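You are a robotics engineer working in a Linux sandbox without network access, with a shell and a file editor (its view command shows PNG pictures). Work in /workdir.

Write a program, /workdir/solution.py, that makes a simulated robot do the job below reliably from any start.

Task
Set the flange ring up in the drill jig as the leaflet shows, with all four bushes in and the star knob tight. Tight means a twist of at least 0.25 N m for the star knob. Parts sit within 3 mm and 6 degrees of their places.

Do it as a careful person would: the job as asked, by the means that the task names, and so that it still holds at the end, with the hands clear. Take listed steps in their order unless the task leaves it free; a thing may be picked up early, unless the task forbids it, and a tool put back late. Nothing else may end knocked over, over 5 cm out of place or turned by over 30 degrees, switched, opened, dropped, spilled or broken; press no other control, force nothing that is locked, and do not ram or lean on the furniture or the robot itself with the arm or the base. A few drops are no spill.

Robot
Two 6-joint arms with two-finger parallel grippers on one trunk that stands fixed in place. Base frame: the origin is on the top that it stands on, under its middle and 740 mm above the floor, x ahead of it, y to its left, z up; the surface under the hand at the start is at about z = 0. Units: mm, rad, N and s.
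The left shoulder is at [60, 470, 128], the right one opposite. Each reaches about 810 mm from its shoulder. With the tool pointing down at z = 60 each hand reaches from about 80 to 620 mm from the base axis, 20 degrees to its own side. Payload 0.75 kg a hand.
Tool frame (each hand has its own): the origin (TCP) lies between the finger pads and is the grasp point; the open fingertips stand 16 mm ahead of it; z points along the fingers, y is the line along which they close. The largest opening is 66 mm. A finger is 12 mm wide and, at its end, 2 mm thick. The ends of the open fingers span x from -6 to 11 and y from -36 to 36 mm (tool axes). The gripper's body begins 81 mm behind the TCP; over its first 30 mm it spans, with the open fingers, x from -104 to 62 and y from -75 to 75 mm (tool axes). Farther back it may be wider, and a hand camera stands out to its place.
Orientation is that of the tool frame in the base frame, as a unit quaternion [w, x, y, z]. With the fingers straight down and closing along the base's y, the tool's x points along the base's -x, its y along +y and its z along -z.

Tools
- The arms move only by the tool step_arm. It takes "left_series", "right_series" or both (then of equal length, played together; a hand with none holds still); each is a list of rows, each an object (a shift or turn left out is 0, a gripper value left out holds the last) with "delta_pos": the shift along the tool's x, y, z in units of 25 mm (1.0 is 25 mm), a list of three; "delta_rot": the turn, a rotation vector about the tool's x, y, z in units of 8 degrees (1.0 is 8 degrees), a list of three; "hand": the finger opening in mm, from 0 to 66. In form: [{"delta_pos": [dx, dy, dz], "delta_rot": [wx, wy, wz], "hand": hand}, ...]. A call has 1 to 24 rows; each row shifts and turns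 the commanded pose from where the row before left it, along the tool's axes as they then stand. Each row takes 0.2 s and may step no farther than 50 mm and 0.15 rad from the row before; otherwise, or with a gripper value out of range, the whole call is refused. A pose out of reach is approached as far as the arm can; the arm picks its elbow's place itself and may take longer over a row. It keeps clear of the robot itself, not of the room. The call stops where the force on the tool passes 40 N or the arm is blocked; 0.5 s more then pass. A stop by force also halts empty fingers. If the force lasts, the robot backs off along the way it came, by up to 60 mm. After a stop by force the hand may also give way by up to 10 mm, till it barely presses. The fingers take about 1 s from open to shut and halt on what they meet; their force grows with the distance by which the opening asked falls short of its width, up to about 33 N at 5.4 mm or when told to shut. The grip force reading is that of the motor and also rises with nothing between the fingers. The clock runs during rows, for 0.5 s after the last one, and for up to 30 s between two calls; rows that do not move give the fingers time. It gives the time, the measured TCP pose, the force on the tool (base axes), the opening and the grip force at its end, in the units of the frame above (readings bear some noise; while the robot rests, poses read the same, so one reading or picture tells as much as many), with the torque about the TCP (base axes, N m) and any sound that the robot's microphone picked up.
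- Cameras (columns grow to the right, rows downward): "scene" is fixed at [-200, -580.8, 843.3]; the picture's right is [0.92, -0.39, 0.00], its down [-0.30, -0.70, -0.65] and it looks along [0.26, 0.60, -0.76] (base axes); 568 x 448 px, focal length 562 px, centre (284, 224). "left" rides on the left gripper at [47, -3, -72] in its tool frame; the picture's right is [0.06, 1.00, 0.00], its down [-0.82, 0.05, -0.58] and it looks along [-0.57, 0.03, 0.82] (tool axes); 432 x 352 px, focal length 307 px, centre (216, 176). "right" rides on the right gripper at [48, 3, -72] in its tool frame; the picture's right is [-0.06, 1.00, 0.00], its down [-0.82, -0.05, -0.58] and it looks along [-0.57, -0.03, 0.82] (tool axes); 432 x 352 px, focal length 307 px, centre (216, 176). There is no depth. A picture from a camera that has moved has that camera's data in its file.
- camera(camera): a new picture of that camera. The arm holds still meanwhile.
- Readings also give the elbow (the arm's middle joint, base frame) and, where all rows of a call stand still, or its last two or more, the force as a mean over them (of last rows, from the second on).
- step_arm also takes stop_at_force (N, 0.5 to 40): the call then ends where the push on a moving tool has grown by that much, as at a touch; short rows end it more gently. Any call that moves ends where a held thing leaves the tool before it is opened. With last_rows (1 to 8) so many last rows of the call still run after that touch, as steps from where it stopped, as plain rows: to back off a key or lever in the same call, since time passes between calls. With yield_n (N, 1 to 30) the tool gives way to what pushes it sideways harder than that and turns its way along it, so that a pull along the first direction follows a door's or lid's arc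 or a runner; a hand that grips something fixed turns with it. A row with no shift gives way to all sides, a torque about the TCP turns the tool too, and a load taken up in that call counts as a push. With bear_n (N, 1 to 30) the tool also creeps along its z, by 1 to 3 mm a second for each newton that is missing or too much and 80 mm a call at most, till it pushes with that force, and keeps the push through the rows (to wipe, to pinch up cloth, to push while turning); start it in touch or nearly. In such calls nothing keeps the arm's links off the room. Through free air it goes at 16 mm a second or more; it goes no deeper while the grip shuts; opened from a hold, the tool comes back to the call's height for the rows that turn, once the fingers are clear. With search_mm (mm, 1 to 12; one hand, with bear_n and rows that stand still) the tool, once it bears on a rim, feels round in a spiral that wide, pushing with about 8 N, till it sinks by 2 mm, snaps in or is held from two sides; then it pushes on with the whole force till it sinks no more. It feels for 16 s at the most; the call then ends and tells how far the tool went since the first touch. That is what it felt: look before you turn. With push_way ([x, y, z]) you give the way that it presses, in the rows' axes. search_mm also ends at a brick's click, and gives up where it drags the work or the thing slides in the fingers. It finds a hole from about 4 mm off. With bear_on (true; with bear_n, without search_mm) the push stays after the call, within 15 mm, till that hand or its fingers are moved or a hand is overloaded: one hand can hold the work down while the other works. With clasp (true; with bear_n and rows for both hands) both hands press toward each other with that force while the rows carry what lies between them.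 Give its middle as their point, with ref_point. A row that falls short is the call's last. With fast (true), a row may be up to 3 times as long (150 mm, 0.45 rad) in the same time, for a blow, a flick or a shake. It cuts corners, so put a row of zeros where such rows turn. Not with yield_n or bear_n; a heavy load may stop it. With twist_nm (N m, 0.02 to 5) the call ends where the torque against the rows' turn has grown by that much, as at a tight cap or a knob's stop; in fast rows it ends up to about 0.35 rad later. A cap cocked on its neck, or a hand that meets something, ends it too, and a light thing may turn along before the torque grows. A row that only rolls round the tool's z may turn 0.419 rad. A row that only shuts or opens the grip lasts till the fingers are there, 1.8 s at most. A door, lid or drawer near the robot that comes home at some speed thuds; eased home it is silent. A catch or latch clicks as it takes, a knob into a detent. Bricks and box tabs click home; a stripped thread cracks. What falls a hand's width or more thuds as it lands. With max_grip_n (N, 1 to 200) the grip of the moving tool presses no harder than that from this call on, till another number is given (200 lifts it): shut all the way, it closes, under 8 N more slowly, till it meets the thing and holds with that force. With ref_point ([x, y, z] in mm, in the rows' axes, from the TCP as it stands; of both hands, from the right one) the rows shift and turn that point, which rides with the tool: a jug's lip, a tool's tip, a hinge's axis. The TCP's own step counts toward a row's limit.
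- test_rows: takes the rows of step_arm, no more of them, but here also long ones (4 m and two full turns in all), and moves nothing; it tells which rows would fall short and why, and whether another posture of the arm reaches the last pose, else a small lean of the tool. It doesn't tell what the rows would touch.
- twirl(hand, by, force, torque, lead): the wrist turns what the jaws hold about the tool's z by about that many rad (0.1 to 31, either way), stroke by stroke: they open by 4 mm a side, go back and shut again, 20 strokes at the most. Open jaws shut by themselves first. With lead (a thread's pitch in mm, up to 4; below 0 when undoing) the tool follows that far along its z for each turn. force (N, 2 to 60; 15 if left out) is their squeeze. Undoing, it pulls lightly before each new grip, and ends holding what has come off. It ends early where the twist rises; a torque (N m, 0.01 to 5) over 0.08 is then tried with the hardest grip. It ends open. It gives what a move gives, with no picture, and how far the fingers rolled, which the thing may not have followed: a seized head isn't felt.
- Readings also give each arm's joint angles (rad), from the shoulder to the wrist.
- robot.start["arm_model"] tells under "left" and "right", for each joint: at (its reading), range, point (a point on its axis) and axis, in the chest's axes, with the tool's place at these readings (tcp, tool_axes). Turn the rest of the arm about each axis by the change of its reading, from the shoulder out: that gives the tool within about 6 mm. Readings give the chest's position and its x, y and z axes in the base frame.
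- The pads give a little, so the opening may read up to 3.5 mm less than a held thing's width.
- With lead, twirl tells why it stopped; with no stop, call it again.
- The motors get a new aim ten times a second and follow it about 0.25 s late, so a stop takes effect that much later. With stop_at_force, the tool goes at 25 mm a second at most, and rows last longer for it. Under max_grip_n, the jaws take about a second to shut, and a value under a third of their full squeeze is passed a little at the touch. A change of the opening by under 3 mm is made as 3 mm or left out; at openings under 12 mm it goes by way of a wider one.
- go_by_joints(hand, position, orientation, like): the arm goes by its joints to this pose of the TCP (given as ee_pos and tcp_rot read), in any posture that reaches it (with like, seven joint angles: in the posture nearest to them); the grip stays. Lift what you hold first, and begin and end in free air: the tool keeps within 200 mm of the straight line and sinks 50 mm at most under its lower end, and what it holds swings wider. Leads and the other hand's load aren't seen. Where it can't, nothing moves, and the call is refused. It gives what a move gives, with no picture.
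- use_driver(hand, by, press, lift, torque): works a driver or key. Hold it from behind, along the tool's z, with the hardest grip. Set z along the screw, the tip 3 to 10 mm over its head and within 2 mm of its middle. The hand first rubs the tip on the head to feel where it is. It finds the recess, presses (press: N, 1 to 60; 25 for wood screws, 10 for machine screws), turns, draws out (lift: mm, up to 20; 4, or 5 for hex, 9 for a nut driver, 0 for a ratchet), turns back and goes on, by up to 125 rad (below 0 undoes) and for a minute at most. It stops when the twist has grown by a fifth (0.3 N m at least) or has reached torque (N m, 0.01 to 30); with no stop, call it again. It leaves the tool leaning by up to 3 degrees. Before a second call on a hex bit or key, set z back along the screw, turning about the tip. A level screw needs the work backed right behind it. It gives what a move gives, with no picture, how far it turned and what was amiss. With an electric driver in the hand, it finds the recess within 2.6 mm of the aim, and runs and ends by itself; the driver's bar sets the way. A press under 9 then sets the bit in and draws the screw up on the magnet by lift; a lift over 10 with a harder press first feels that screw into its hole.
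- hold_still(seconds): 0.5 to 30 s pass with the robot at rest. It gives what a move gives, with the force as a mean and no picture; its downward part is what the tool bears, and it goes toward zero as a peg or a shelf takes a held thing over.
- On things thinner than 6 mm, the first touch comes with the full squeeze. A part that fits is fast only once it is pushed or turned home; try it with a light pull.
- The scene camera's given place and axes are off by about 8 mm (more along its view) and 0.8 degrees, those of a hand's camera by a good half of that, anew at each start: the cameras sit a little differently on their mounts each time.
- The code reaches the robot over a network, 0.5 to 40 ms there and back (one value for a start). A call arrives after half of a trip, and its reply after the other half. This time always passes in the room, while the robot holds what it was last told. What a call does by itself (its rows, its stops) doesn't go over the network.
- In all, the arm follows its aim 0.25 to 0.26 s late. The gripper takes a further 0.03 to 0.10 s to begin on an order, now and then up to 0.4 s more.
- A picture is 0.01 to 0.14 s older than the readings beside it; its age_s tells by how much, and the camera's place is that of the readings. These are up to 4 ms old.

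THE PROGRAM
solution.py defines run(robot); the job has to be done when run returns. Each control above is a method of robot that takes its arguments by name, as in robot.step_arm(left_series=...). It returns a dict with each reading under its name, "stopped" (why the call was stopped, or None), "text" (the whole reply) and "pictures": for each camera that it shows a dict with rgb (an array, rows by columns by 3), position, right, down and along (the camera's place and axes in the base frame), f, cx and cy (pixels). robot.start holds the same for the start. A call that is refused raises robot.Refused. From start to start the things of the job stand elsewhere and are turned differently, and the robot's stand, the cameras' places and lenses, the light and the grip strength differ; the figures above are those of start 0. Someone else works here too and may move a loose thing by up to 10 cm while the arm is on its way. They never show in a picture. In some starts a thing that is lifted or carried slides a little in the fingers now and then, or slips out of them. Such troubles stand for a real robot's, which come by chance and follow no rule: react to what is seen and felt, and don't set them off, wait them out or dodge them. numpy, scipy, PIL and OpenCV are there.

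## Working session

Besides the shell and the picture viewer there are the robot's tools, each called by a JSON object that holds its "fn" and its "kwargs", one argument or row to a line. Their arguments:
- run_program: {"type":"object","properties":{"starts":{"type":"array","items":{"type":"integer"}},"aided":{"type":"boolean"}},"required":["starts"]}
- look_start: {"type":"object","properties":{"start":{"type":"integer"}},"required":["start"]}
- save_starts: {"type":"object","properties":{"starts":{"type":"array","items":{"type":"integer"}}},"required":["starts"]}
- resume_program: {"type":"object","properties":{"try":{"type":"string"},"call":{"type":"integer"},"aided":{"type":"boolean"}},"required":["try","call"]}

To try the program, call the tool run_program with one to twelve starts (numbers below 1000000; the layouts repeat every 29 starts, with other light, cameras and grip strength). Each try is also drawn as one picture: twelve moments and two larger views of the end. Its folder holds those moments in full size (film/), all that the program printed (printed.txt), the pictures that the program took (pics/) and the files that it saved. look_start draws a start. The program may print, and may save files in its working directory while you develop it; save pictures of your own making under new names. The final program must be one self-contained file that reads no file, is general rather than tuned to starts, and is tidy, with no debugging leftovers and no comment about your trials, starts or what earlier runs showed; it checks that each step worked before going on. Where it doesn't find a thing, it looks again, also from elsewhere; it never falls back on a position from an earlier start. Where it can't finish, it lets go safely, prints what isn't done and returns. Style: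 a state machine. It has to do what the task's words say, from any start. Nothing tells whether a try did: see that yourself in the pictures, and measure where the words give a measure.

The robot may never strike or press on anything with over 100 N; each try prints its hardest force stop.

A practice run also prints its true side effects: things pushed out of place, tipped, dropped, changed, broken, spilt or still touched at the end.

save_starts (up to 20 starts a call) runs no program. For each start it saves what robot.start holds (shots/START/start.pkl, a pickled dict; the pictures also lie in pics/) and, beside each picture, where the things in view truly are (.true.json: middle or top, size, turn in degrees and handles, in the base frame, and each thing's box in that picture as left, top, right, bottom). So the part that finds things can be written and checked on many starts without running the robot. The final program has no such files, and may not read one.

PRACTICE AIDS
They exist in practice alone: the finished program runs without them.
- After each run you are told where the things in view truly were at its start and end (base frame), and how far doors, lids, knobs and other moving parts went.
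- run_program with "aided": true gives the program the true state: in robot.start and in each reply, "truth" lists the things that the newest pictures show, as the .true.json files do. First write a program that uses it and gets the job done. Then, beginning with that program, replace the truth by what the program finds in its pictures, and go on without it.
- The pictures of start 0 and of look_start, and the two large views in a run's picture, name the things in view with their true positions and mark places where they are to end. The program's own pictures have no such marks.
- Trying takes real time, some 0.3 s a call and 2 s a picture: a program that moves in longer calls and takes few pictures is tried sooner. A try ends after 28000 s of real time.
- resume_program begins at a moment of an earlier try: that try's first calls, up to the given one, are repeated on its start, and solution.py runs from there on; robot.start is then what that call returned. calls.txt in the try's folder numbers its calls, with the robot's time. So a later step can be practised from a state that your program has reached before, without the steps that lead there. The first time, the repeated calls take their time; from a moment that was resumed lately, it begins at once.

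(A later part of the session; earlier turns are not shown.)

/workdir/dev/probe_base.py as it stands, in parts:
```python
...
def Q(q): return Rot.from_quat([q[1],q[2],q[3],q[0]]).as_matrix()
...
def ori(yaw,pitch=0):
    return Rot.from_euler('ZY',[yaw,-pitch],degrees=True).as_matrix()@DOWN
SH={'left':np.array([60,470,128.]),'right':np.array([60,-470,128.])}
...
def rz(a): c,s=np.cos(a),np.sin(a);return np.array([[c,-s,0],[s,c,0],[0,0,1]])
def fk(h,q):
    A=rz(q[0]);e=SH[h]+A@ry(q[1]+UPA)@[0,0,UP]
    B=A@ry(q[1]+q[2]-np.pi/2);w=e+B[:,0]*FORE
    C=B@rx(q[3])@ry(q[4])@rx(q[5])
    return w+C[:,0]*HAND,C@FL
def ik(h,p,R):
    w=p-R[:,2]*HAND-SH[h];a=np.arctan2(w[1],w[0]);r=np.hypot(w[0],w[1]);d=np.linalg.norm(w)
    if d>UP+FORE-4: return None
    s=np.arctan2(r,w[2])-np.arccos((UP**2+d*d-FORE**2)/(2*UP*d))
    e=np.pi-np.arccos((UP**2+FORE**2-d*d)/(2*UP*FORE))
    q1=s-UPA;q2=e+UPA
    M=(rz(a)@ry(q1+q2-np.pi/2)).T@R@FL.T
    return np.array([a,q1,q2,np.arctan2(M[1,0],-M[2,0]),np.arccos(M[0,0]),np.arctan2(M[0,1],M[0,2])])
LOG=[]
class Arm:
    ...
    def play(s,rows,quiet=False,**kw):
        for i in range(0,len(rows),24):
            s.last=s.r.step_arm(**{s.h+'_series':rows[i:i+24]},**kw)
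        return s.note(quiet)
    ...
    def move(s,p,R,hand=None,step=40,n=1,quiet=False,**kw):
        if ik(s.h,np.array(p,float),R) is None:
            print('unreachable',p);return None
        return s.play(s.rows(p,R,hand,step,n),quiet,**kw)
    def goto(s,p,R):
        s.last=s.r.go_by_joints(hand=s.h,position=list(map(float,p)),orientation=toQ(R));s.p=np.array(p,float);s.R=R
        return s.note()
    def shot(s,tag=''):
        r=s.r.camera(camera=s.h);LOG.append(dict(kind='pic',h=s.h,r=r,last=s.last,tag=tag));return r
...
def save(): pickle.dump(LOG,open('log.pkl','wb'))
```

View /workdir/tmp/a.png

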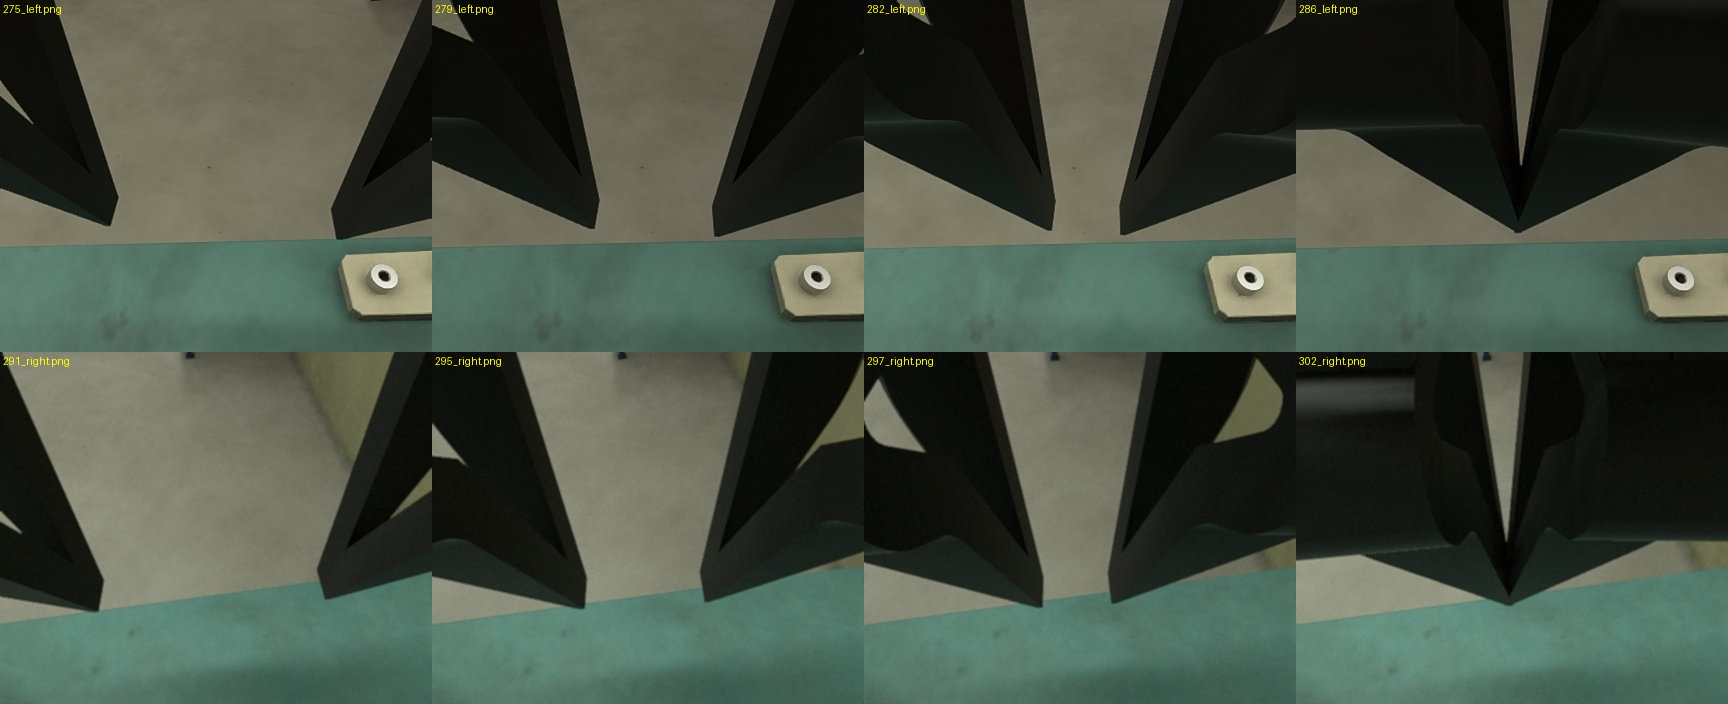

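```bash
cd /workdir; cat > dev/geo.py <<'E'
"""Offline edge fitting used to measure the parts."""
import numpy as np, cv2, pickle
from scipy.spatial.transform import Rotation as Rot
from scipy.optimize import least_squares
from scipy.ndimage import gaussian_filter1d
from probe_base import *
def T4(R,p):
    T=np.eye(4);T[:3,:3]=R;T[:3,3]=p;return T
def tw(v): return T4(Rot.from_rotvec(v[3:6]).as_matrix(),v[:3])
def lg(T): return np.r_[T[:3,3],Rot.from_matrix(T[:3,:3]).as_rotvec()]
inv=np.linalg.inv
def camT(p):
    return T4(Rot.from_matrix(np.c_[p['right'],p['down'],p['along']]).as_matrix(),p['position'])
def proj(M,P,f=307.1,c=(215.5,175.5),k1=0):
    X=P@M[:3,:3].T+M[:3,3];x=X[:,:2]/np.maximum(X[:,2:],1)
    return x*(1+k1*(x**2).sum(1,keepdims=True))*f+c
def circle(x,y,z,r,n=32):
    a=np.arange(n)*2*np.pi/n
    return np.c_[x+r*np.cos(a),y+r*np.sin(a),np.full(n,z),-np.sin(a),np.cos(a),np.zeros(n)]
def line(a,b,n):
    a=np.array(a,float);b=np.array(b,float);t=(np.arange(n)+1)/(n+1)
    return np.c_[a+t[:,None]*(b-a),np.tile((b-a)/np.linalg.norm(b-a),(n,1))]
def sides(x,y,r,z0,z1,eye,n=8):
    d=np.array([eye[0]-x,eye[1]-y]);D=np.linalg.norm(d);a=np.arctan2(d[1],d[0]);b=np.arccos(min(1,r/D))
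    return np.vstack([line([x+r*np.cos(t),y+r*np.sin(t),z0],[x+r*np.cos(t),y+r*np.sin(t),z1],n) for t in(a-b,a+b)])
def hid_cyl(P,eye,x,y,r,z0,z1,ri=0):
    d=eye-P;t0=np.clip((z0-P[:,2])/d[:,2],0,1);t1=np.clip((z1-P[:,2])/d[:,2],0,1)
    o=P[:,:2]-[x,y];e=d[:,:2];t=np.clip(-(o*e).sum(1)/(e*e).sum(1),t0,t1)
    n=lambda t:np.linalg.norm(o+t[:,None]*e,axis=1)
    return (t1>t0)&(n(t)<r)&(np.maximum(n(t0),n(t1))>ri)
def measure(img,uv,nrm,rng,sig=1.2):
    s=np.arange(-rng-2,rng+2.01,.5);tan=nrm[:,::-1]*[1,-1];pr=0
    for k in(-1,0,1):
        g=(uv+k*tan)[:,None]+s[None,:,None]*nrm[:,None]
        pr=pr+cv2.remap(img,g[...,0].astype('f4'),g[...,1].astype('f4'),cv2.INTER_CUBIC,borderMode=cv2.BORDER_REPLICATE)/3
    G=np.linalg.norm(gaussian_filter1d(pr,sig,axis=1,order=1),axis=2)*2
    pk=np.zeros_like(G,bool);pk[:,3:-3]=(G[:,3:-3]>=G[:,2:-4])&(G[:,3:-3]>G[:,4:-2])
    sc=G*pk*np.exp(-.5*(s/rng/.8)**2);i=np.clip(sc.argmax(1),1,len(s)-2);r=np.arange(len(i))
    a,b,c=G[r,i-1],G[r,i],G[r,i+1]
    return s[i]+.5*np.clip(.5*(a-c)/np.minimum(a-2*b+c,-1e-6),-1,1),b*pk[r,i]
def fingermask(img):
    m=(img.max(2)<45).astype('u1');m=cv2.morphologyEx(m,cv2.MORPH_OPEN,np.ones((7,7)))
    n,l=cv2.connectedComponents(m);keep=set(l[-1])-{0}
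    return cv2.dilate(np.isin(l,list(keep)).astype('u1'),np.ones((11,11)))>0
def bundle(model,g0,free,views,rngs=(12,8,5,3,2,2),prior=None,fit_lens=False):
    """views: dicts with img, M (body in camera); model(g, eye)->(samples, visible)"""
    g=dict(g0);g.setdefault('f',307.1);g.setdefault('k1',0.)
    for it,rng in enumerate(rngs):
        fr=free if rng<=5 else []
        for v in views:
            eye=inv(v['M'])[:3,3];S,vis=model(g,eye)
            uv=proj(v['M'],S[:,:3],g['f'],k1=g['k1']);t=proj(v['M'],S[:,:3]+.1*S[:,3:],g['f'],k1=g['k1'])-uv;t/=np.linalg.norm(t,axis=1,keepdims=True)+1e-9
            n=t[:,::-1]*[1,-1];vis=vis&(uv[:,0]>3)&(uv[:,0]<428)&(uv[:,1]>3)&(uv[:,1]<348)
            if 'mask' not in v: v['mask']=fingermask(v['img'])
            ij=np.clip(uv.round().astype(int),0,[431,351]);vis&=~v['mask'][ij[:,1],ij[:,0]]
            d,s=measure(v['img'].astype('f4'),np.clip(uv,-50,500),n,rng);vis&=s>3
            v.update(vis=vis,n=n[vis],m=(uv+d[:,None]*n)[vis],w=np.minimum(1,s[vis]/12),eye=eye)
        def rv(v,g,x): 
            M=v['M']@tw(x*[1,1,1,.01,.01,.01])
            r=((proj(M,model(g,v['eye'])[0][v['vis'],:3],g['f'],k1=g['k1'])-v['m'])*v['n']).sum(1)*v['w']
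            return r
        for inner in range(4):
            N=len(fr)+6*len(views);H=np.eye(N)*1e-2;b=np.zeros(N);allr=[]
            for k,v in enumerate(views):
                r=rv(v,g,np.zeros(6));allr.append(r)
                J=np.array([(rv(v,{**g,a:g[a]+1e-3},np.zeros(6))-r)/1e-3 for a in fr]+[(rv(v,g,np.eye(6)[j]*1e-3)-r)/1e-3 for j in range(6)]).T
                w=1/(1+(r/(rng/6))**2);idx=np.r_[np.arange(len(fr)),len(fr)+6*k+np.arange(6)].astype(int)
                H[np.ix_(idx,idx)]+=J.T@(J*w[:,None]);b[idx]-=J.T@(w*r)
                H[idx[-3:],idx[-3:]]+=rng/2
            x=np.linalg.solve(H,b)
            for i,a in enumerate(fr): g[a]+=x[i]
            for k,v in enumerate(views): v['M']=v['M']@tw(x[len(fr)+6*k:][:6]*[1,1,1,.01,.01,.01])
    print('median |r|',[round(float(np.median(abs(r))),2) for r in allr]);print({a:round(float(g[a]),3) for a in free})
    return g
def draw(model,g,views,out,sc=3,cols=3,size=200):
    tiles=[]
    for v in views:
        S,vis=model(g,inv(v['M'])[:3,3]);uv=proj(v['M'],S[vis,:3],g.get('f',307.1),k1=g.get('k1',0))
        c=np.clip((uv.min(0)+uv.max(0))/2-size/2,0,[432-size,352-size]).astype(int)
        im=cv2.resize(v['img'][c[1]:c[1]+size,c[0]:c[0]+size],None,fx=sc,fy=sc,interpolation=cv2.INTER_CUBIC)
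        for p in uv: cv2.circle(im,tuple(((p-c+.5)*sc-.5).round().astype(int).tolist()),1,(0,255,255),-1)
        tiles.append(im[::-1,::-1])
    while len(tiles)%cols: tiles.append(tiles[0]*0)
    cv2.imwrite(out,np.vstack([np.hstack(tiles[i:i+cols]) for i in range(0,len(tiles),cols)])[...,::-1])
def load(run,tag,name=None,off=0):
    V=[]
    for e in pickle.load(open(run+'/log.pkl','rb')):
        if e['kind']=='pic' and e['tag']==tag:
            p=e['r']['pictures'][e['h']];t=[t for t in e['r']['truth'] if t['name']==(name or tag)]
            if not t: continue
            t=t[0];B=T4(rz(np.radians(t['yaw'])),[*t['centre'][:2],0])@T4(np.eye(3),[off,0,0])
            V.append(dict(img=p['rgb'],C=camT(p),B=B,M=inv(camT(p))@B,h=e['h'],last=e['last'],box=t['box']))
    return V
def coarse(model,g,v,r=40):
    S,vis=model(g,inv(v['M'])[:3,3]);S=S[vis];uv=proj(v['M'],S[:,:3]);t=proj(v['M'],S[:,:3]+.1*S[:,3:])-uv;t/=np.linalg.norm(t,axis=1,keepdims=True)+1e-9
    im=cv2.GaussianBlur(v['img'].astype('f4'),(0,0),1.2);gx=cv2.Sobel(im,-1,1,0)/8;gy=cv2.Sobel(im,-1,0,1)/8
    m=~fingermask(v['img']);acc=np.zeros((2*r+1,2*r+1));b=(np.arctan2(t[:,0],-t[:,1])/np.pi*8).round().astype(int)%8
    for k in range(8):
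        a=k*np.pi/8;E=np.linalg.norm(gx*np.cos(a)+gy*np.sin(a),axis=2)-np.linalg.norm(-gx*np.sin(a)+gy*np.cos(a),axis=2)
        E=np.pad(cv2.GaussianBlur(np.clip(E,0,6)*m,(0,0),1.5),r)
        for p in uv[b==k].round().astype(int):
            if 0<=p[0]<432 and 0<=p[1]<352: acc+=E[p[1]:p[1]+2*r+1,p[0]:p[0]+2*r+1]
    j,i=np.unravel_index(acc.argmax(),acc.shape)
    v['M']=tw(np.r_[0,0,0,-(j-r)/307,(i-r)/307,0])@v['M']
JG=dict(zt=14,x0=-62,x1=92,y=62,c=7,hr=4.8,hp=40,sr=6,sz=80,tr=5,tz=93,px=74,pr=9,pz=42,qr=5,qz=62,qt=4)
def jig(g,eye):
    x0,x1,y,c,zt=g['x0'],g['x0']+154,g['y'],g['c'],g['zt']
    V=[(x0+c,-y),(x1-c,-y),(x1,-y+c),(x1,y-c),(x1-c,y),(x0+c,y),(x0,y-c),(x0,-y+c)]
    S=[line([*V[i],zt-g.get('e',0)],[*V[(i+1)%8],zt-g.get('e',0)],3 if i%2 else 30) for i in range(8)]
    for a in np.radians([90,210,330]): S.append(circle(g['hp']*np.cos(a),g['hp']*np.sin(a),zt,g['hr'],20))
    S+=[sides(0,0,g['sr'],zt+10,g['sz'],eye,16),circle(0,0,g['tz'],g['tr'],20),sides(g['px'],0,g['pr'],zt+8,g['pz'],eye),circle(g['px'],0,g['pz'],g['pr'],28),sides(g['px'],0,g['qr'],g['pz'],g['qz']-2,eye),circle(g['px'],0,g['qz'],g['qt'],16)]
    S=np.vstack(S);P=S[:,:3]
    h=hid_cyl(P,eye,0,0,g['sr']-.2,0,g['sz'])|hid_cyl(P,eye,0,0,g['tr']-.2,0,g['tz']-.1)|hid_cyl(P,eye,g['px'],0,g['pr']-.2,0,g['pz']-.1)|hid_cyl(P,eye,g['px'],0,g['qr']-.2,0,g['qz']-1)
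    return S,~h
E
cat > dev/g1.py <<'E'
from geo import *
V=load('../runs/005_start20','jig base',off=-15)
for v in V: coarse(jig,JG,v)
JG['e']=0.5
g=bundle(jig,JG,['x0','e','c','hr','hp','sr','tr','tz','px','pr','pz','qr','qz','qt'],V)
g=bundle(jig,g,['x0','e','c','hr','hp','sr','tr','tz','px','pr','pz','qr','qz','qt','f','k1'],V,(2,2))
for v in V:
    Ct=v['B']@inv(v['M']);T=T4(Q(v['last'][v['h']+'_tcp_rot']),v['last'][v['h']+'_ee_pos'])
    Tt=Ct@inv(v['C'])@T
    print(v['h'],T[:3,3],'tcp err',Tt[:3,3]-T[:3,3],'rot base',np.degrees(lg(Tt@inv(T))[3:]),'tool',lg(inv(T)@Tt)*[1,1,1,57.3,57.3,57.3])
draw(jig,g,V[:6],'../tmp/a.png',2,3,290)
E
cd dev; time python3 g1.py
```

```text
Traceback (most recent call last):
  File "/workdir/dev/g1.py", line 2, in <module>
    V=load('../runs/005_start20','jig base',off=-15)
  File "/workdir/dev/geo.py", line 92, in load
    V.append(dict(img=p['rgb'],C=camT(p),B=B,M=inv(camT(p))@B,h=e['h'],last=e['last'],box=t['box']))
                                                                                          ~^^^^^^^
KeyError: 'box'

real	0m0.755s
user	0m0.619s
sys	0m0.182s
```

View /workdir/tmp/a.png

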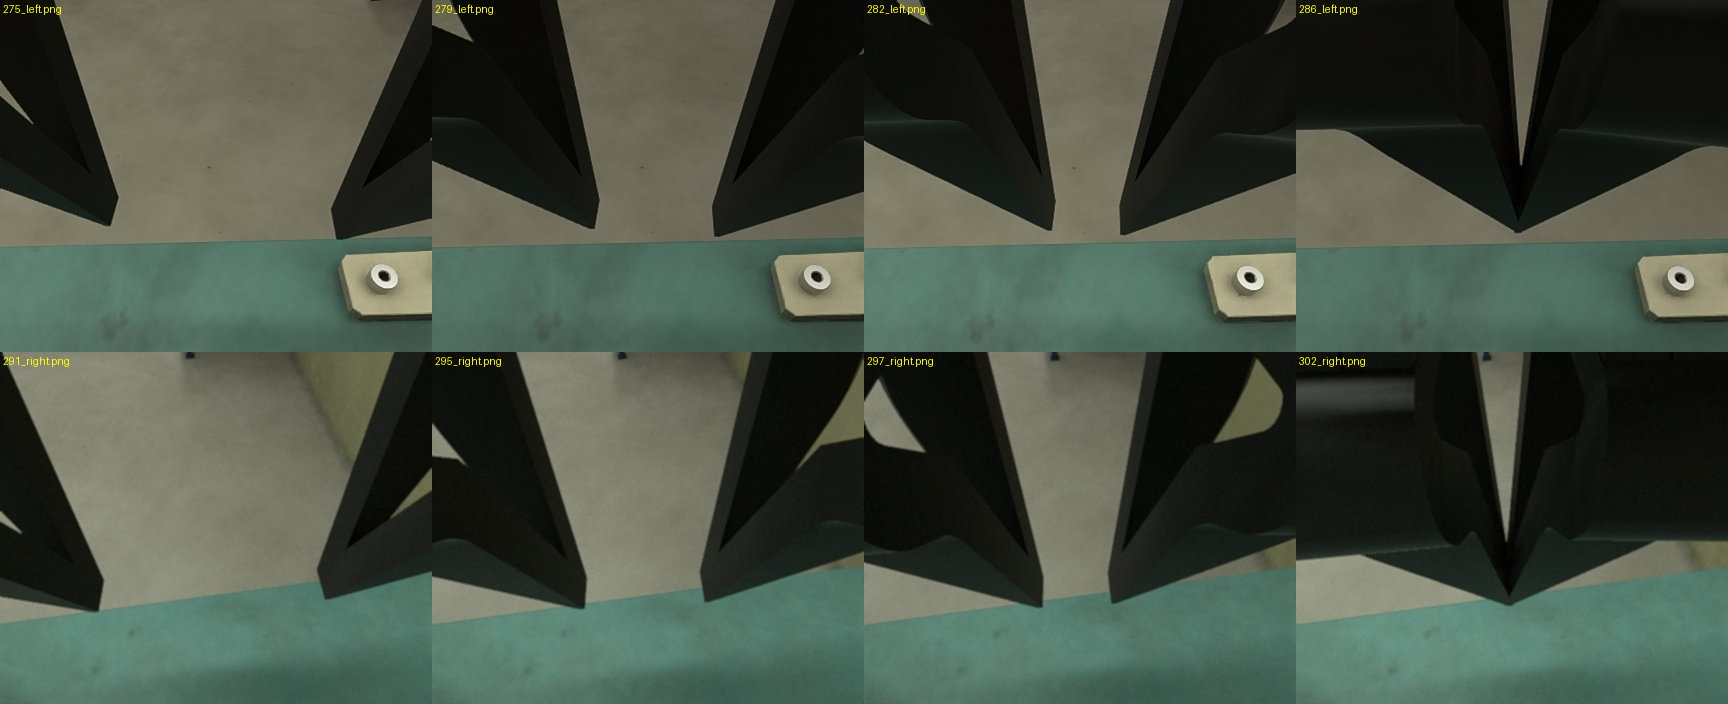

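```bash
cd /workdir/dev; sed -i "s/,box=t\['box'\]//" geo.py; time python3 g1.py; python3 -c "
import pickle
print(pickle.load(open('../runs/005_start20/log.pkl','rb'))[4]['r']['truth'][:2])"
```

```text
median |r| [0.13, 0.17, 0.13, 0.14, 0.25, 0.16, 0.16, 0.16, 0.13]
{'x0': -64.023, 'e': 0.122, 'c': 7.915, 'hr': 4.327, 'hp': 42.267, 'sr': 5.828, 'tr': 4.048, 'tz': 92.193, 'px': 72.337, 'pr': 8.667, 'pz': 40.236, 'qr': 4.802, 'qz': 62.86, 'qt': 3.118}
median |r| [0.12, 0.16, 0.13, 0.14, 0.23, 0.15, 0.17, 0.15, 0.13]
{'x0': -64.037, 'e': 0.117, 'c': 7.845, 'hr': 4.322, 'hp': 42.243, 'sr': 5.817, 'tr': 4.038, 'tz': 91.987, 'px': 72.211, 'pr': 8.662, 'pz': 40.264, 'qr': 4.798, 'qz': 62.823, 'qt': 3.114, 'f': 305.162, 'k1': -0.015}
left [ 84.5 103.5 162.6] tcp err [ 12.9  -10.74  -8.07] rot base [ 0.65 -6.37 -2.12] tool [-16.96  -0.44   7.67  -4.56  -4.6    1.91]
left [ 61.7  56.3 169. ] tcp err [10.23 -9.09 -8.42] rot base [ 0.02 -6.41 -1.97] tool [-10.29  -9.13   8.31  -0.06  -6.44   1.9 ]
left [104.7 126.4 162.2] tcp err [ 12.79 -11.45  -8.25] rot base [ 1.08 -6.51 -2.27] tool [-16.31   5.94   7.83  -6.34  -2.09   2.06]
left [119.4  74.6 211.8] tcp err [  8.09  -6.41 -13.41] rot base [ 1.85 -6.88 -0.67] tool [-14.34   0.08   8.99  -5.68  -4.11  -1.45]
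left [ 12.8 159.4 162.1] tcp err [ 10.53 -19.93   0.01] rot base [-2.03 -5.27 -2.92] tool [-19.69  -8.86   6.47  -0.74  -5.45   3.2 ]
right [ 81.8   0.1 151.8] tcp err [-1.69  3.37 -0.8 ] rot base [ 1.63  3.34 -3.25] tool [-0.92  3.68  0.65 -3.5   1.59  3.1 ]
right [ 60.7  50.  163.4] tcp err [-1.16 -1.93 -0.7 ] rot base [ 1.51  3.59 -2.61] tool [ 1.17 -1.91  0.73 -1.52  3.64  2.54]
right [108.5 -18.  156.5] tcp err [-3.94  5.57 -0.66] rot base [ 1.85  3.05 -3.29] tool [-3.36  5.96  0.45 -3.67 -0.32  3.16]
right [ 45.3 -46.3 157.7] tcp err [-3.47  1.3  -0.83] rot base [ 1.34  3.9  -3.23] tool [ 1.65  3.41  0.31 -2.84  1.92  3.96]
[{'name': 'jig base', 'centre': [145.0, 53.0, 47.0], 'size': [154.0, 124.0, 93.0], 'yaw': 90.0, 'tilt': 0, 'foot_top_z': [0.0, 93.0]}, {'name': 'rest button', 'centre': [274.0, -215.0, 17.0], 'size': [16.0, 16.0, 22.0], 'yaw': 82.0, 'tilt': 0, 'foot_top_z': [6.0, 28.0]}]
real	0m7.007s
user	0m6.547s
sys	0m0.414s
```

View /workdir/tmp/a.png

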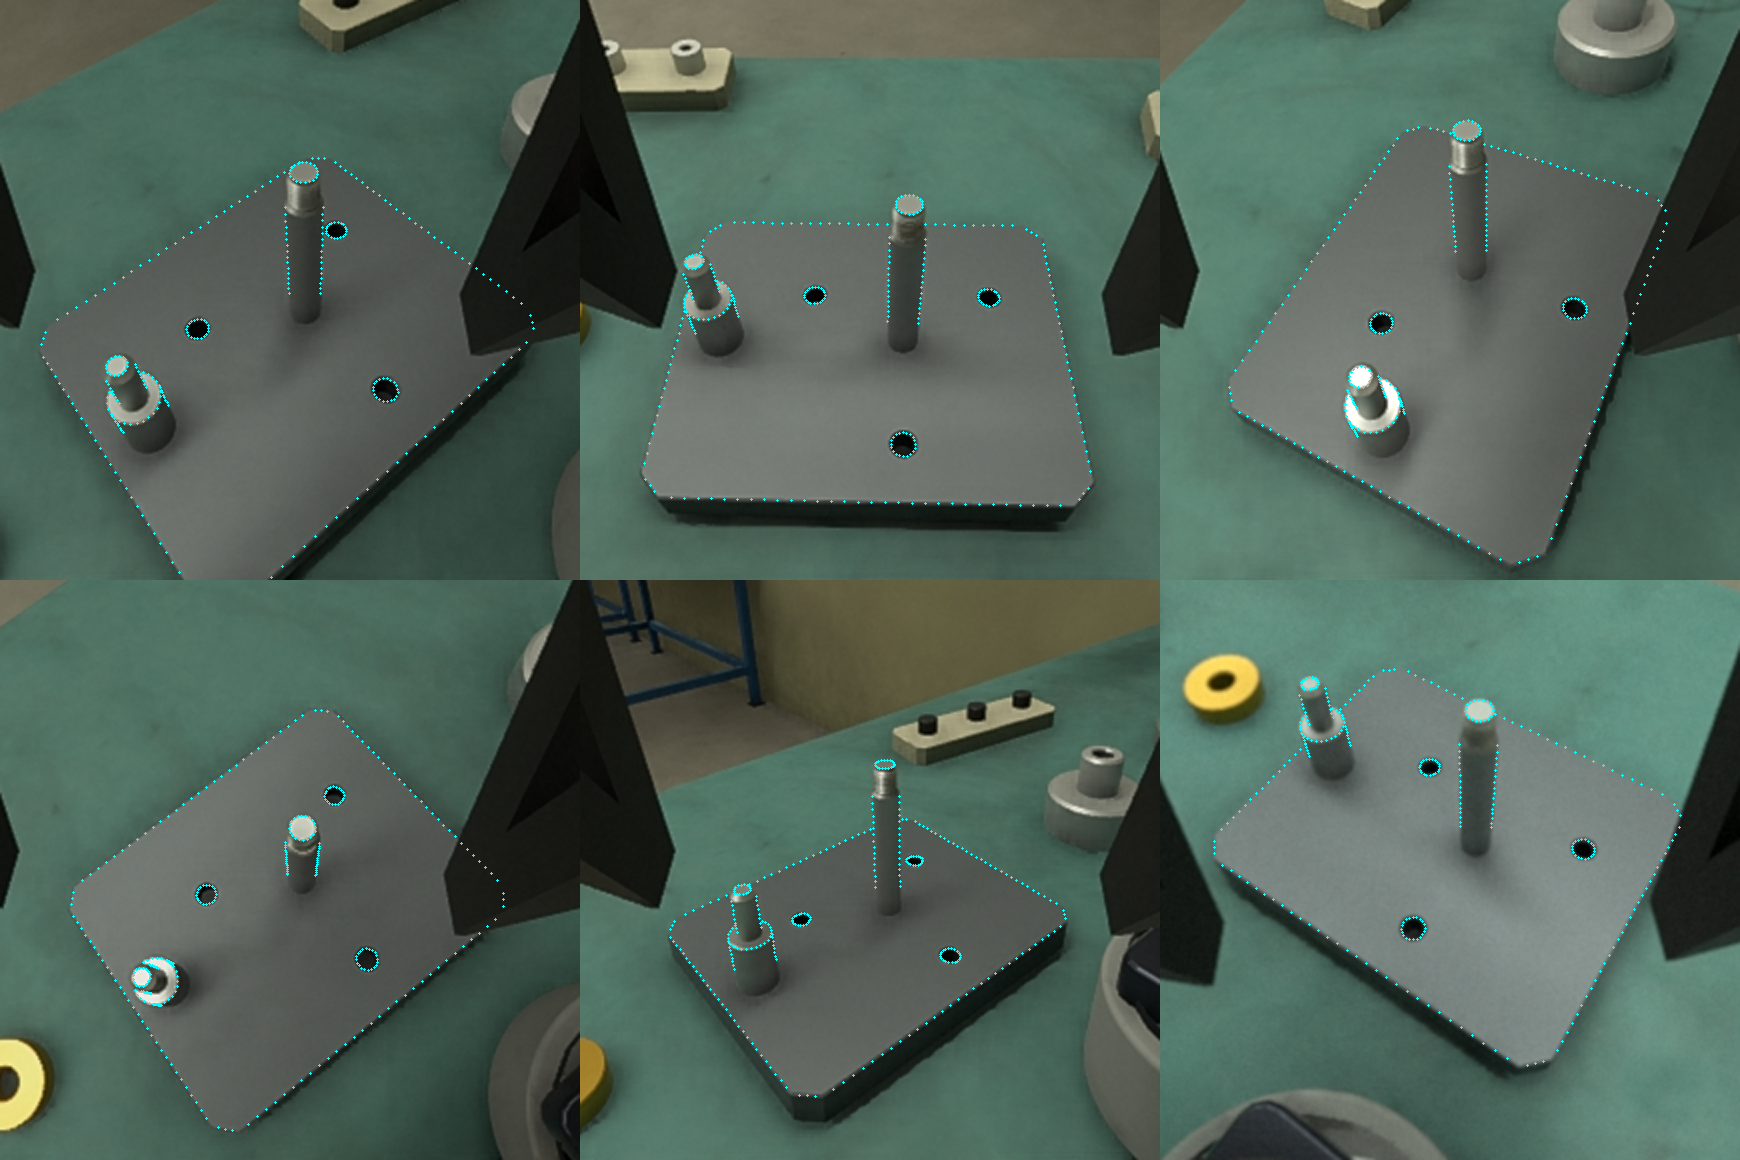

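```bash
cd /workdir/dev; cat > g2.py <<'E'
from geo import *
import sys
run='../runs/005_start20'
JV=load(run,'jig base',off=-13)
JG.update(x0=-64,c=8,hr=4.3,hp=42.2,px=72.3,tr=4,tz=93.2,zt=15,pz=41.2,qz=63.8,qt=3.1,e=0.1)
for v in JV: coarse(jig,JG,v)
bundle(jig,JG,[],JV)
def near(S,eye,x=0,y=0): return ((S[:,:2]-[x,y])*(eye[:2]-S[:,:2])).sum(1)>0
def ring(g,eye):
    S=np.vstack([circle(0,0,16,51-g['c'],80),circle(0,0,16,g['ri'],60)]);return S,np.ones(len(S),bool)
def boss(g,eye):
    S=np.vstack([circle(0,0,g['z1'],g['r1'],60),circle(0,0,g['z0'],28.5,60),circle(0,0,50,g['r2'],40),circle(0,0,g['zb'],g['rb'],30),sides(0,0,g['rn'],g['z1']+3,48,eye),sides(0,0,28.5,2,g['z0'],eye)])
    P=S[:,:3]
    return S,~(hid_cyl(P,eye,0,0,g['rn']-.3,0,48.5)|hid_cyl(P,eye,0,0,g['r1']-.2,0,g['z1']-.1))
def collar(g,eye):
    b=circle(0,0,0.5,18,60);S=np.vstack([b,circle(0,0,12,g['r1'],60),circle(0,0,12,g['rc'],30),circle(0,0,g['zb'],g['rb'],30),sides(0,0,18,1,11,eye)])
    return S,np.r_[near(b,eye),np.ones(len(S)-60,bool)]
def plate(g,eye):
    z=g['z'];R=54-g['c'];r=14-g['c'];L=72;a=np.arccos((R-r)/L)
    A=circle(0,0,z,R,90);A=A[14:-13];B=circle(L,0,z,r,24)[[21,22,23,0,1,2,3]]
    S=[A,B]+[line([R*np.cos(a),s*R*np.sin(a),z],[L+r*np.cos(a),s*r*np.sin(a),z],16) for s in(1,-1)]
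    S+=[circle(g['hp']*np.cos(t),g['hp']*np.sin(t),z,g['hr'],20) for t in np.radians([45,135,225,315])]
    S+=[circle(72,0,z,g['nr'],20),circle(0,0,28,g['ro'],40),circle(0,0,28,g['ri'],40),sides(0,0,g['rh'],z+2,27,eye)]
    S=np.vstack(S);return S,~hid_cyl(S[:,:3],eye,0,0,g['rh']-.3,0,27)
def report(V):
    for v in V:
        Ct=v['B']@inv(v['M']);T=T4(Q(v['last'][v['h']+'_tcp_rot']),v['last'][v['h']+'_ee_pos'])
        Tt=Ct@inv(v['C'])@T
        print(v['h'],T[:3,3],'tcp err',Tt[:3,3]-T[:3,3],'rot base',np.degrees(lg(Tt@inv(T))[3:]))
rows=[]
for name,m,g,free,off in [('flange ring',ring,dict(c=.4,ri=29.5),['ri'],0),('centring boss',boss,dict(z1=26,r1=26.5,z0=24,r2=11,zb=49,rb=6.3,rn=11.5),None,0),('thrust collar',collar,dict(r1=17.4,rc=7.5,zb=11,rb=6.3),None,0),('bush plate',plate,dict(z=12,c=.3,hp=40,hr=6.5,nr=6,ro=17,ri=13,rh=17.5),None,-16)]:
    V=load(run,name,off=off)
    for v in V:
        T=T4(np.eye(3),v['last'][v['h']+'_ee_pos'])
        e=tw(np.r_[11,-10,-8,np.radians([.5,-6.4,-2])]) if v['h']=='left' else tw(np.r_[-2,3,-1,np.radians([1.6,3.3,-3.2])])
        v['M']=inv(T@e@inv(T)@v['C'])@v['B'];coarse(m,g,v,60)
    g=bundle(m,g,free or list(g),V,(12,8,6,4,3,2,1.5));report(V)
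    draw(m,g,[V[0],V[3],V[4]],'../tmp/a.png',3,3,170);rows.append(cv2.imread('../tmp/a.png'))
cv2.imwrite('../tmp/a.png',np.vstack(rows[1:]))
E
time python3 g2.py
```

```text
median |r| [0.57, 0.19, 0.22, 0.15, 0.19, 0.2, 0.2, 0.18, 0.17]
{}
median |r| [0.15, 0.18, 0.16, 0.14, 0.09]
{'ri': 29.726}
right [ 148.4 -292.9   96.5] tcp err [-3.8   5.85  1.02] rot base [ 3.65  1.27 -2.33]
right [ 137.7 -277.9   90.4] tcp err [-4.74  2.64  0.84] rot base [ 3.06  1.11 -2.83]
right [ 158.3 -301.2   91.4] tcp err [-5.78 10.92  2.22] rot base [ 2.12  0.27 -2.43]
right [ 165.9 -278.7  114.6] tcp err [-4.44  8.27 -1.48] rot base [ 2.65  0.29 -2.91]
right [ 109.9 -324.8  102.6] tcp err [-5.89  2.52  1.51] rot base [ 1.91  3.62 -2.35]
median |r| [0.26, 0.19, 0.25, 0.3, 0.17]
{'z1': 25.95, 'r1': 26.771, 'z0': 22.097, 'r2': 10.57, 'zb': 50.295, 'rb': 6.913, 'rn': 11.902}
right [ 139.9 -125.5   94.5] tcp err [-1.29  4.06  6.59] rot base [ 1.67  4.47 -2.9 ]
right [ 129.1 -109.7   86.9] tcp err [-1.81  1.32  0.35] rot base [ 2.12  2.74 -3.42]
right [ 148.7 -134.2   80. ] tcp err [-3.3   7.86  0.32] rot base [ 2.29  2.22 -2.67]
right [ 156.5 -112.2  109.1] tcp err [-3.36  7.41 -2.48] rot base [ 1.4   1.35 -1.88]
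right [ 104.9 -157.7   92.2] tcp err [-2.25  2.22  1.61] rot base [ 1.6   3.82 -3.23]
median |r| [0.1, 0.08, 0.1, 0.17, 0.11]
{'r1': 17.48, 'rc': 7.356, 'zb': 10.927, 'rb': 6.312}
left [146.1 195.4  23.9] tcp err [ 9.49 -4.47 -5.73] rot base [ 1.89 -5.16 -0.33]
left [137.8 192.   22.5] tcp err [ 8.92 -4.06 -6.41] rot base [ 1.83 -4.72  0.45]
left [151.6 193.6  21.9] tcp err [ 9.66 -4.99 -6.52] rot base [ 1.69 -4.79 -1.18]
left [153.5 191.8  33.3] tcp err [10.54  1.2  -9.2 ] rot base [ 5.5  -4.44 -6.46]
left [124.6 212.8  27.6] tcp err [  6.41 -13.13  -1.85] rot base [ 0.38 -4.44 -4.55]
median |r| [0.19, 0.15, 0.2, 0.14, 0.21]
{'z': 12.984, 'c': 0.693, 'hp': 40.039, 'hr': 7.255, 'nr': 6.366, 'ro': 17.393, 'ri': 12.473, 'rh': 17.133}
left [ 12.9 318.9 104.4] tcp err [ 16.08 -13.85  -3.4 ] rot base [-1.74 -5.81 -3.54]
left [ -4.2 285.9 100.3] tcp err [ 12.48 -12.35  -4.24] rot base [-1.69 -5.66 -3.9 ]
left [ 29.6 326.  101.7] tcp err [ 17.34 -13.53  -3.76] rot base [-1.24 -5.83 -3.51]
left [ 30.  296.7 128.6] tcp err [17.89 -5.02 -8.22] rot base [ 1.08 -5.84 -3.63]
left [-22.1 352.5 107.5] tcp err [  7.07 -24.23   1.9 ] rot base [-5.07 -3.41 -3.56]
real	0m8.611s
user	0m7.780s
sys	0m0.752s
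```

View /workdir/tmp/a.png

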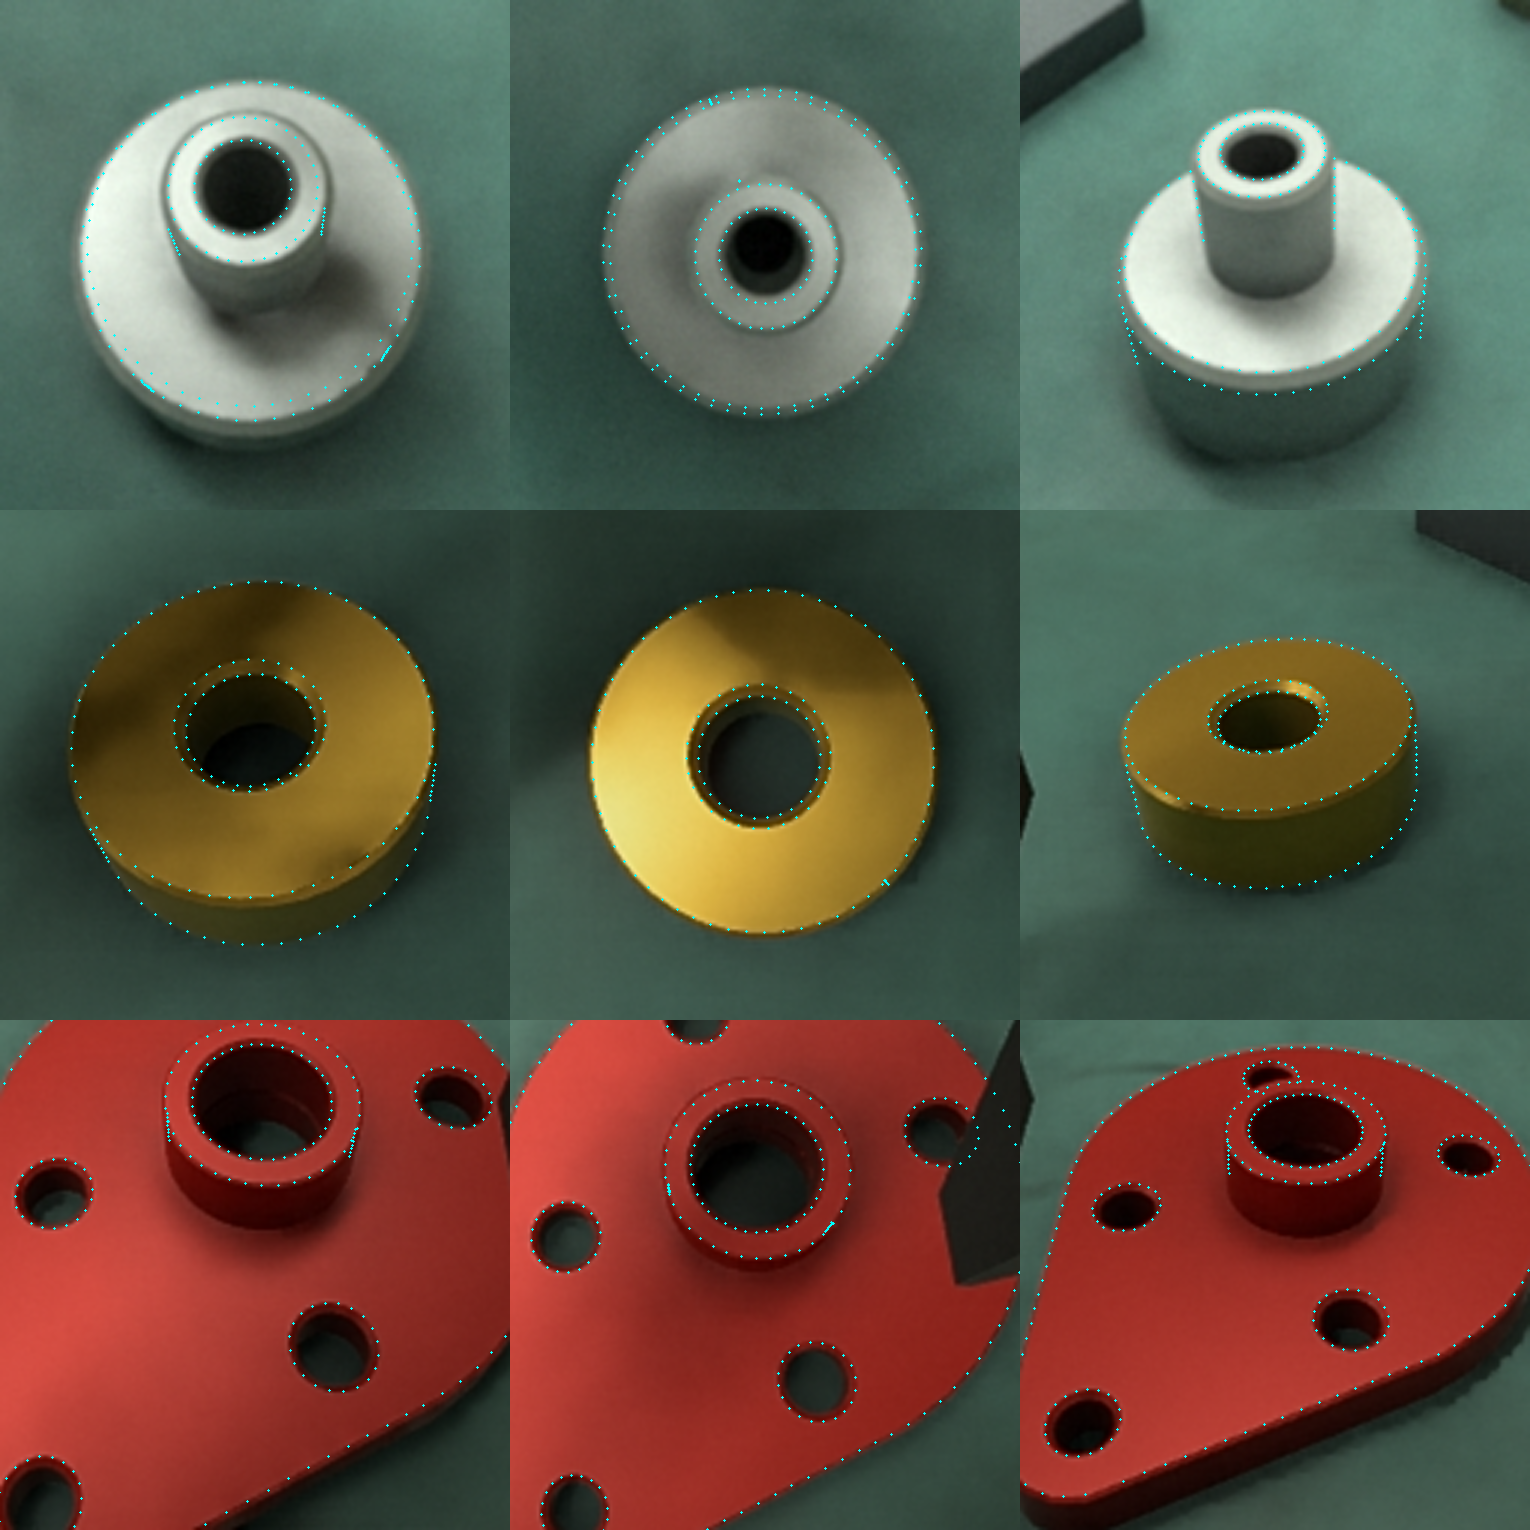

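```bash
cd /workdir; cat dev/probe_base.py > solution.py; cat >> solution.py <<'E'
import time
def run(robot):
    t0=time.time()
    T={t['name']:t for t in robot.start['truth']}
    L=Arm(robot,'left');R=Arm(robot,'right')
    LOG.append(dict(kind='start',r=robot.start))
    for A in (L,R): A.move([300,np.sign(SH[A.h][1])*400,240],ori(0))
    c=np.array(T['jig base']['centre']);c[2]=25
    rng=np.random.default_rng(1)
    for A in (L,R):
        sg=np.sign(SH[A.h][1])
        A.move([c[0],c[1]+sg*90,170],ori(-45*sg));A.goto(A.p,A.R)
        n=0
        while n<22:
            yaw=-sg*rng.uniform(25,140);big=n>=12
            Rr=Rot.from_rotvec(np.r_[rng.normal(0,.2 if big else .04,2),0]).as_matrix()@ori(yaw)
            a=rng.uniform(.4,.6);d=Rr@np.array([-np.sin(a),rng.uniform(-.1,.1),np.cos(a)])
            p=c-d*rng.uniform(190,320)-Rr@[47,0,-72]
            q=ik(A.h,p,Rr)
            if p[2]<135 or np.hypot(*p[:2])<135 or q is None or q[2]<.7: continue
            n+=1
            r=A.move(p,Rr,quiet=True,step=25)
            if 'out of reach' in r['text']: A.goto([c[0]+20,c[1]+sg*90,170],ori(-45*sg))
            A.shot('jig base')
        p=np.array([c[0],c[1]+sg*50,140]);Rr=ori(-sg*80);A.move(p,Rr);q0=ik(A.h,p,Rr)
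        for s in (1,-1,1,-1):
            A.play(A.rows(*fk(A.h,q0+s*np.array([.03,.04,-.04,.04,.04,.04])),n=2)+A.rows(p,Rr,n=4),quiet=True);A.shot('jig base')
        A.move([300,sg*400,240],ori(0))
    save();print(time.time()-t0)
E
```

```text
(no output)
```

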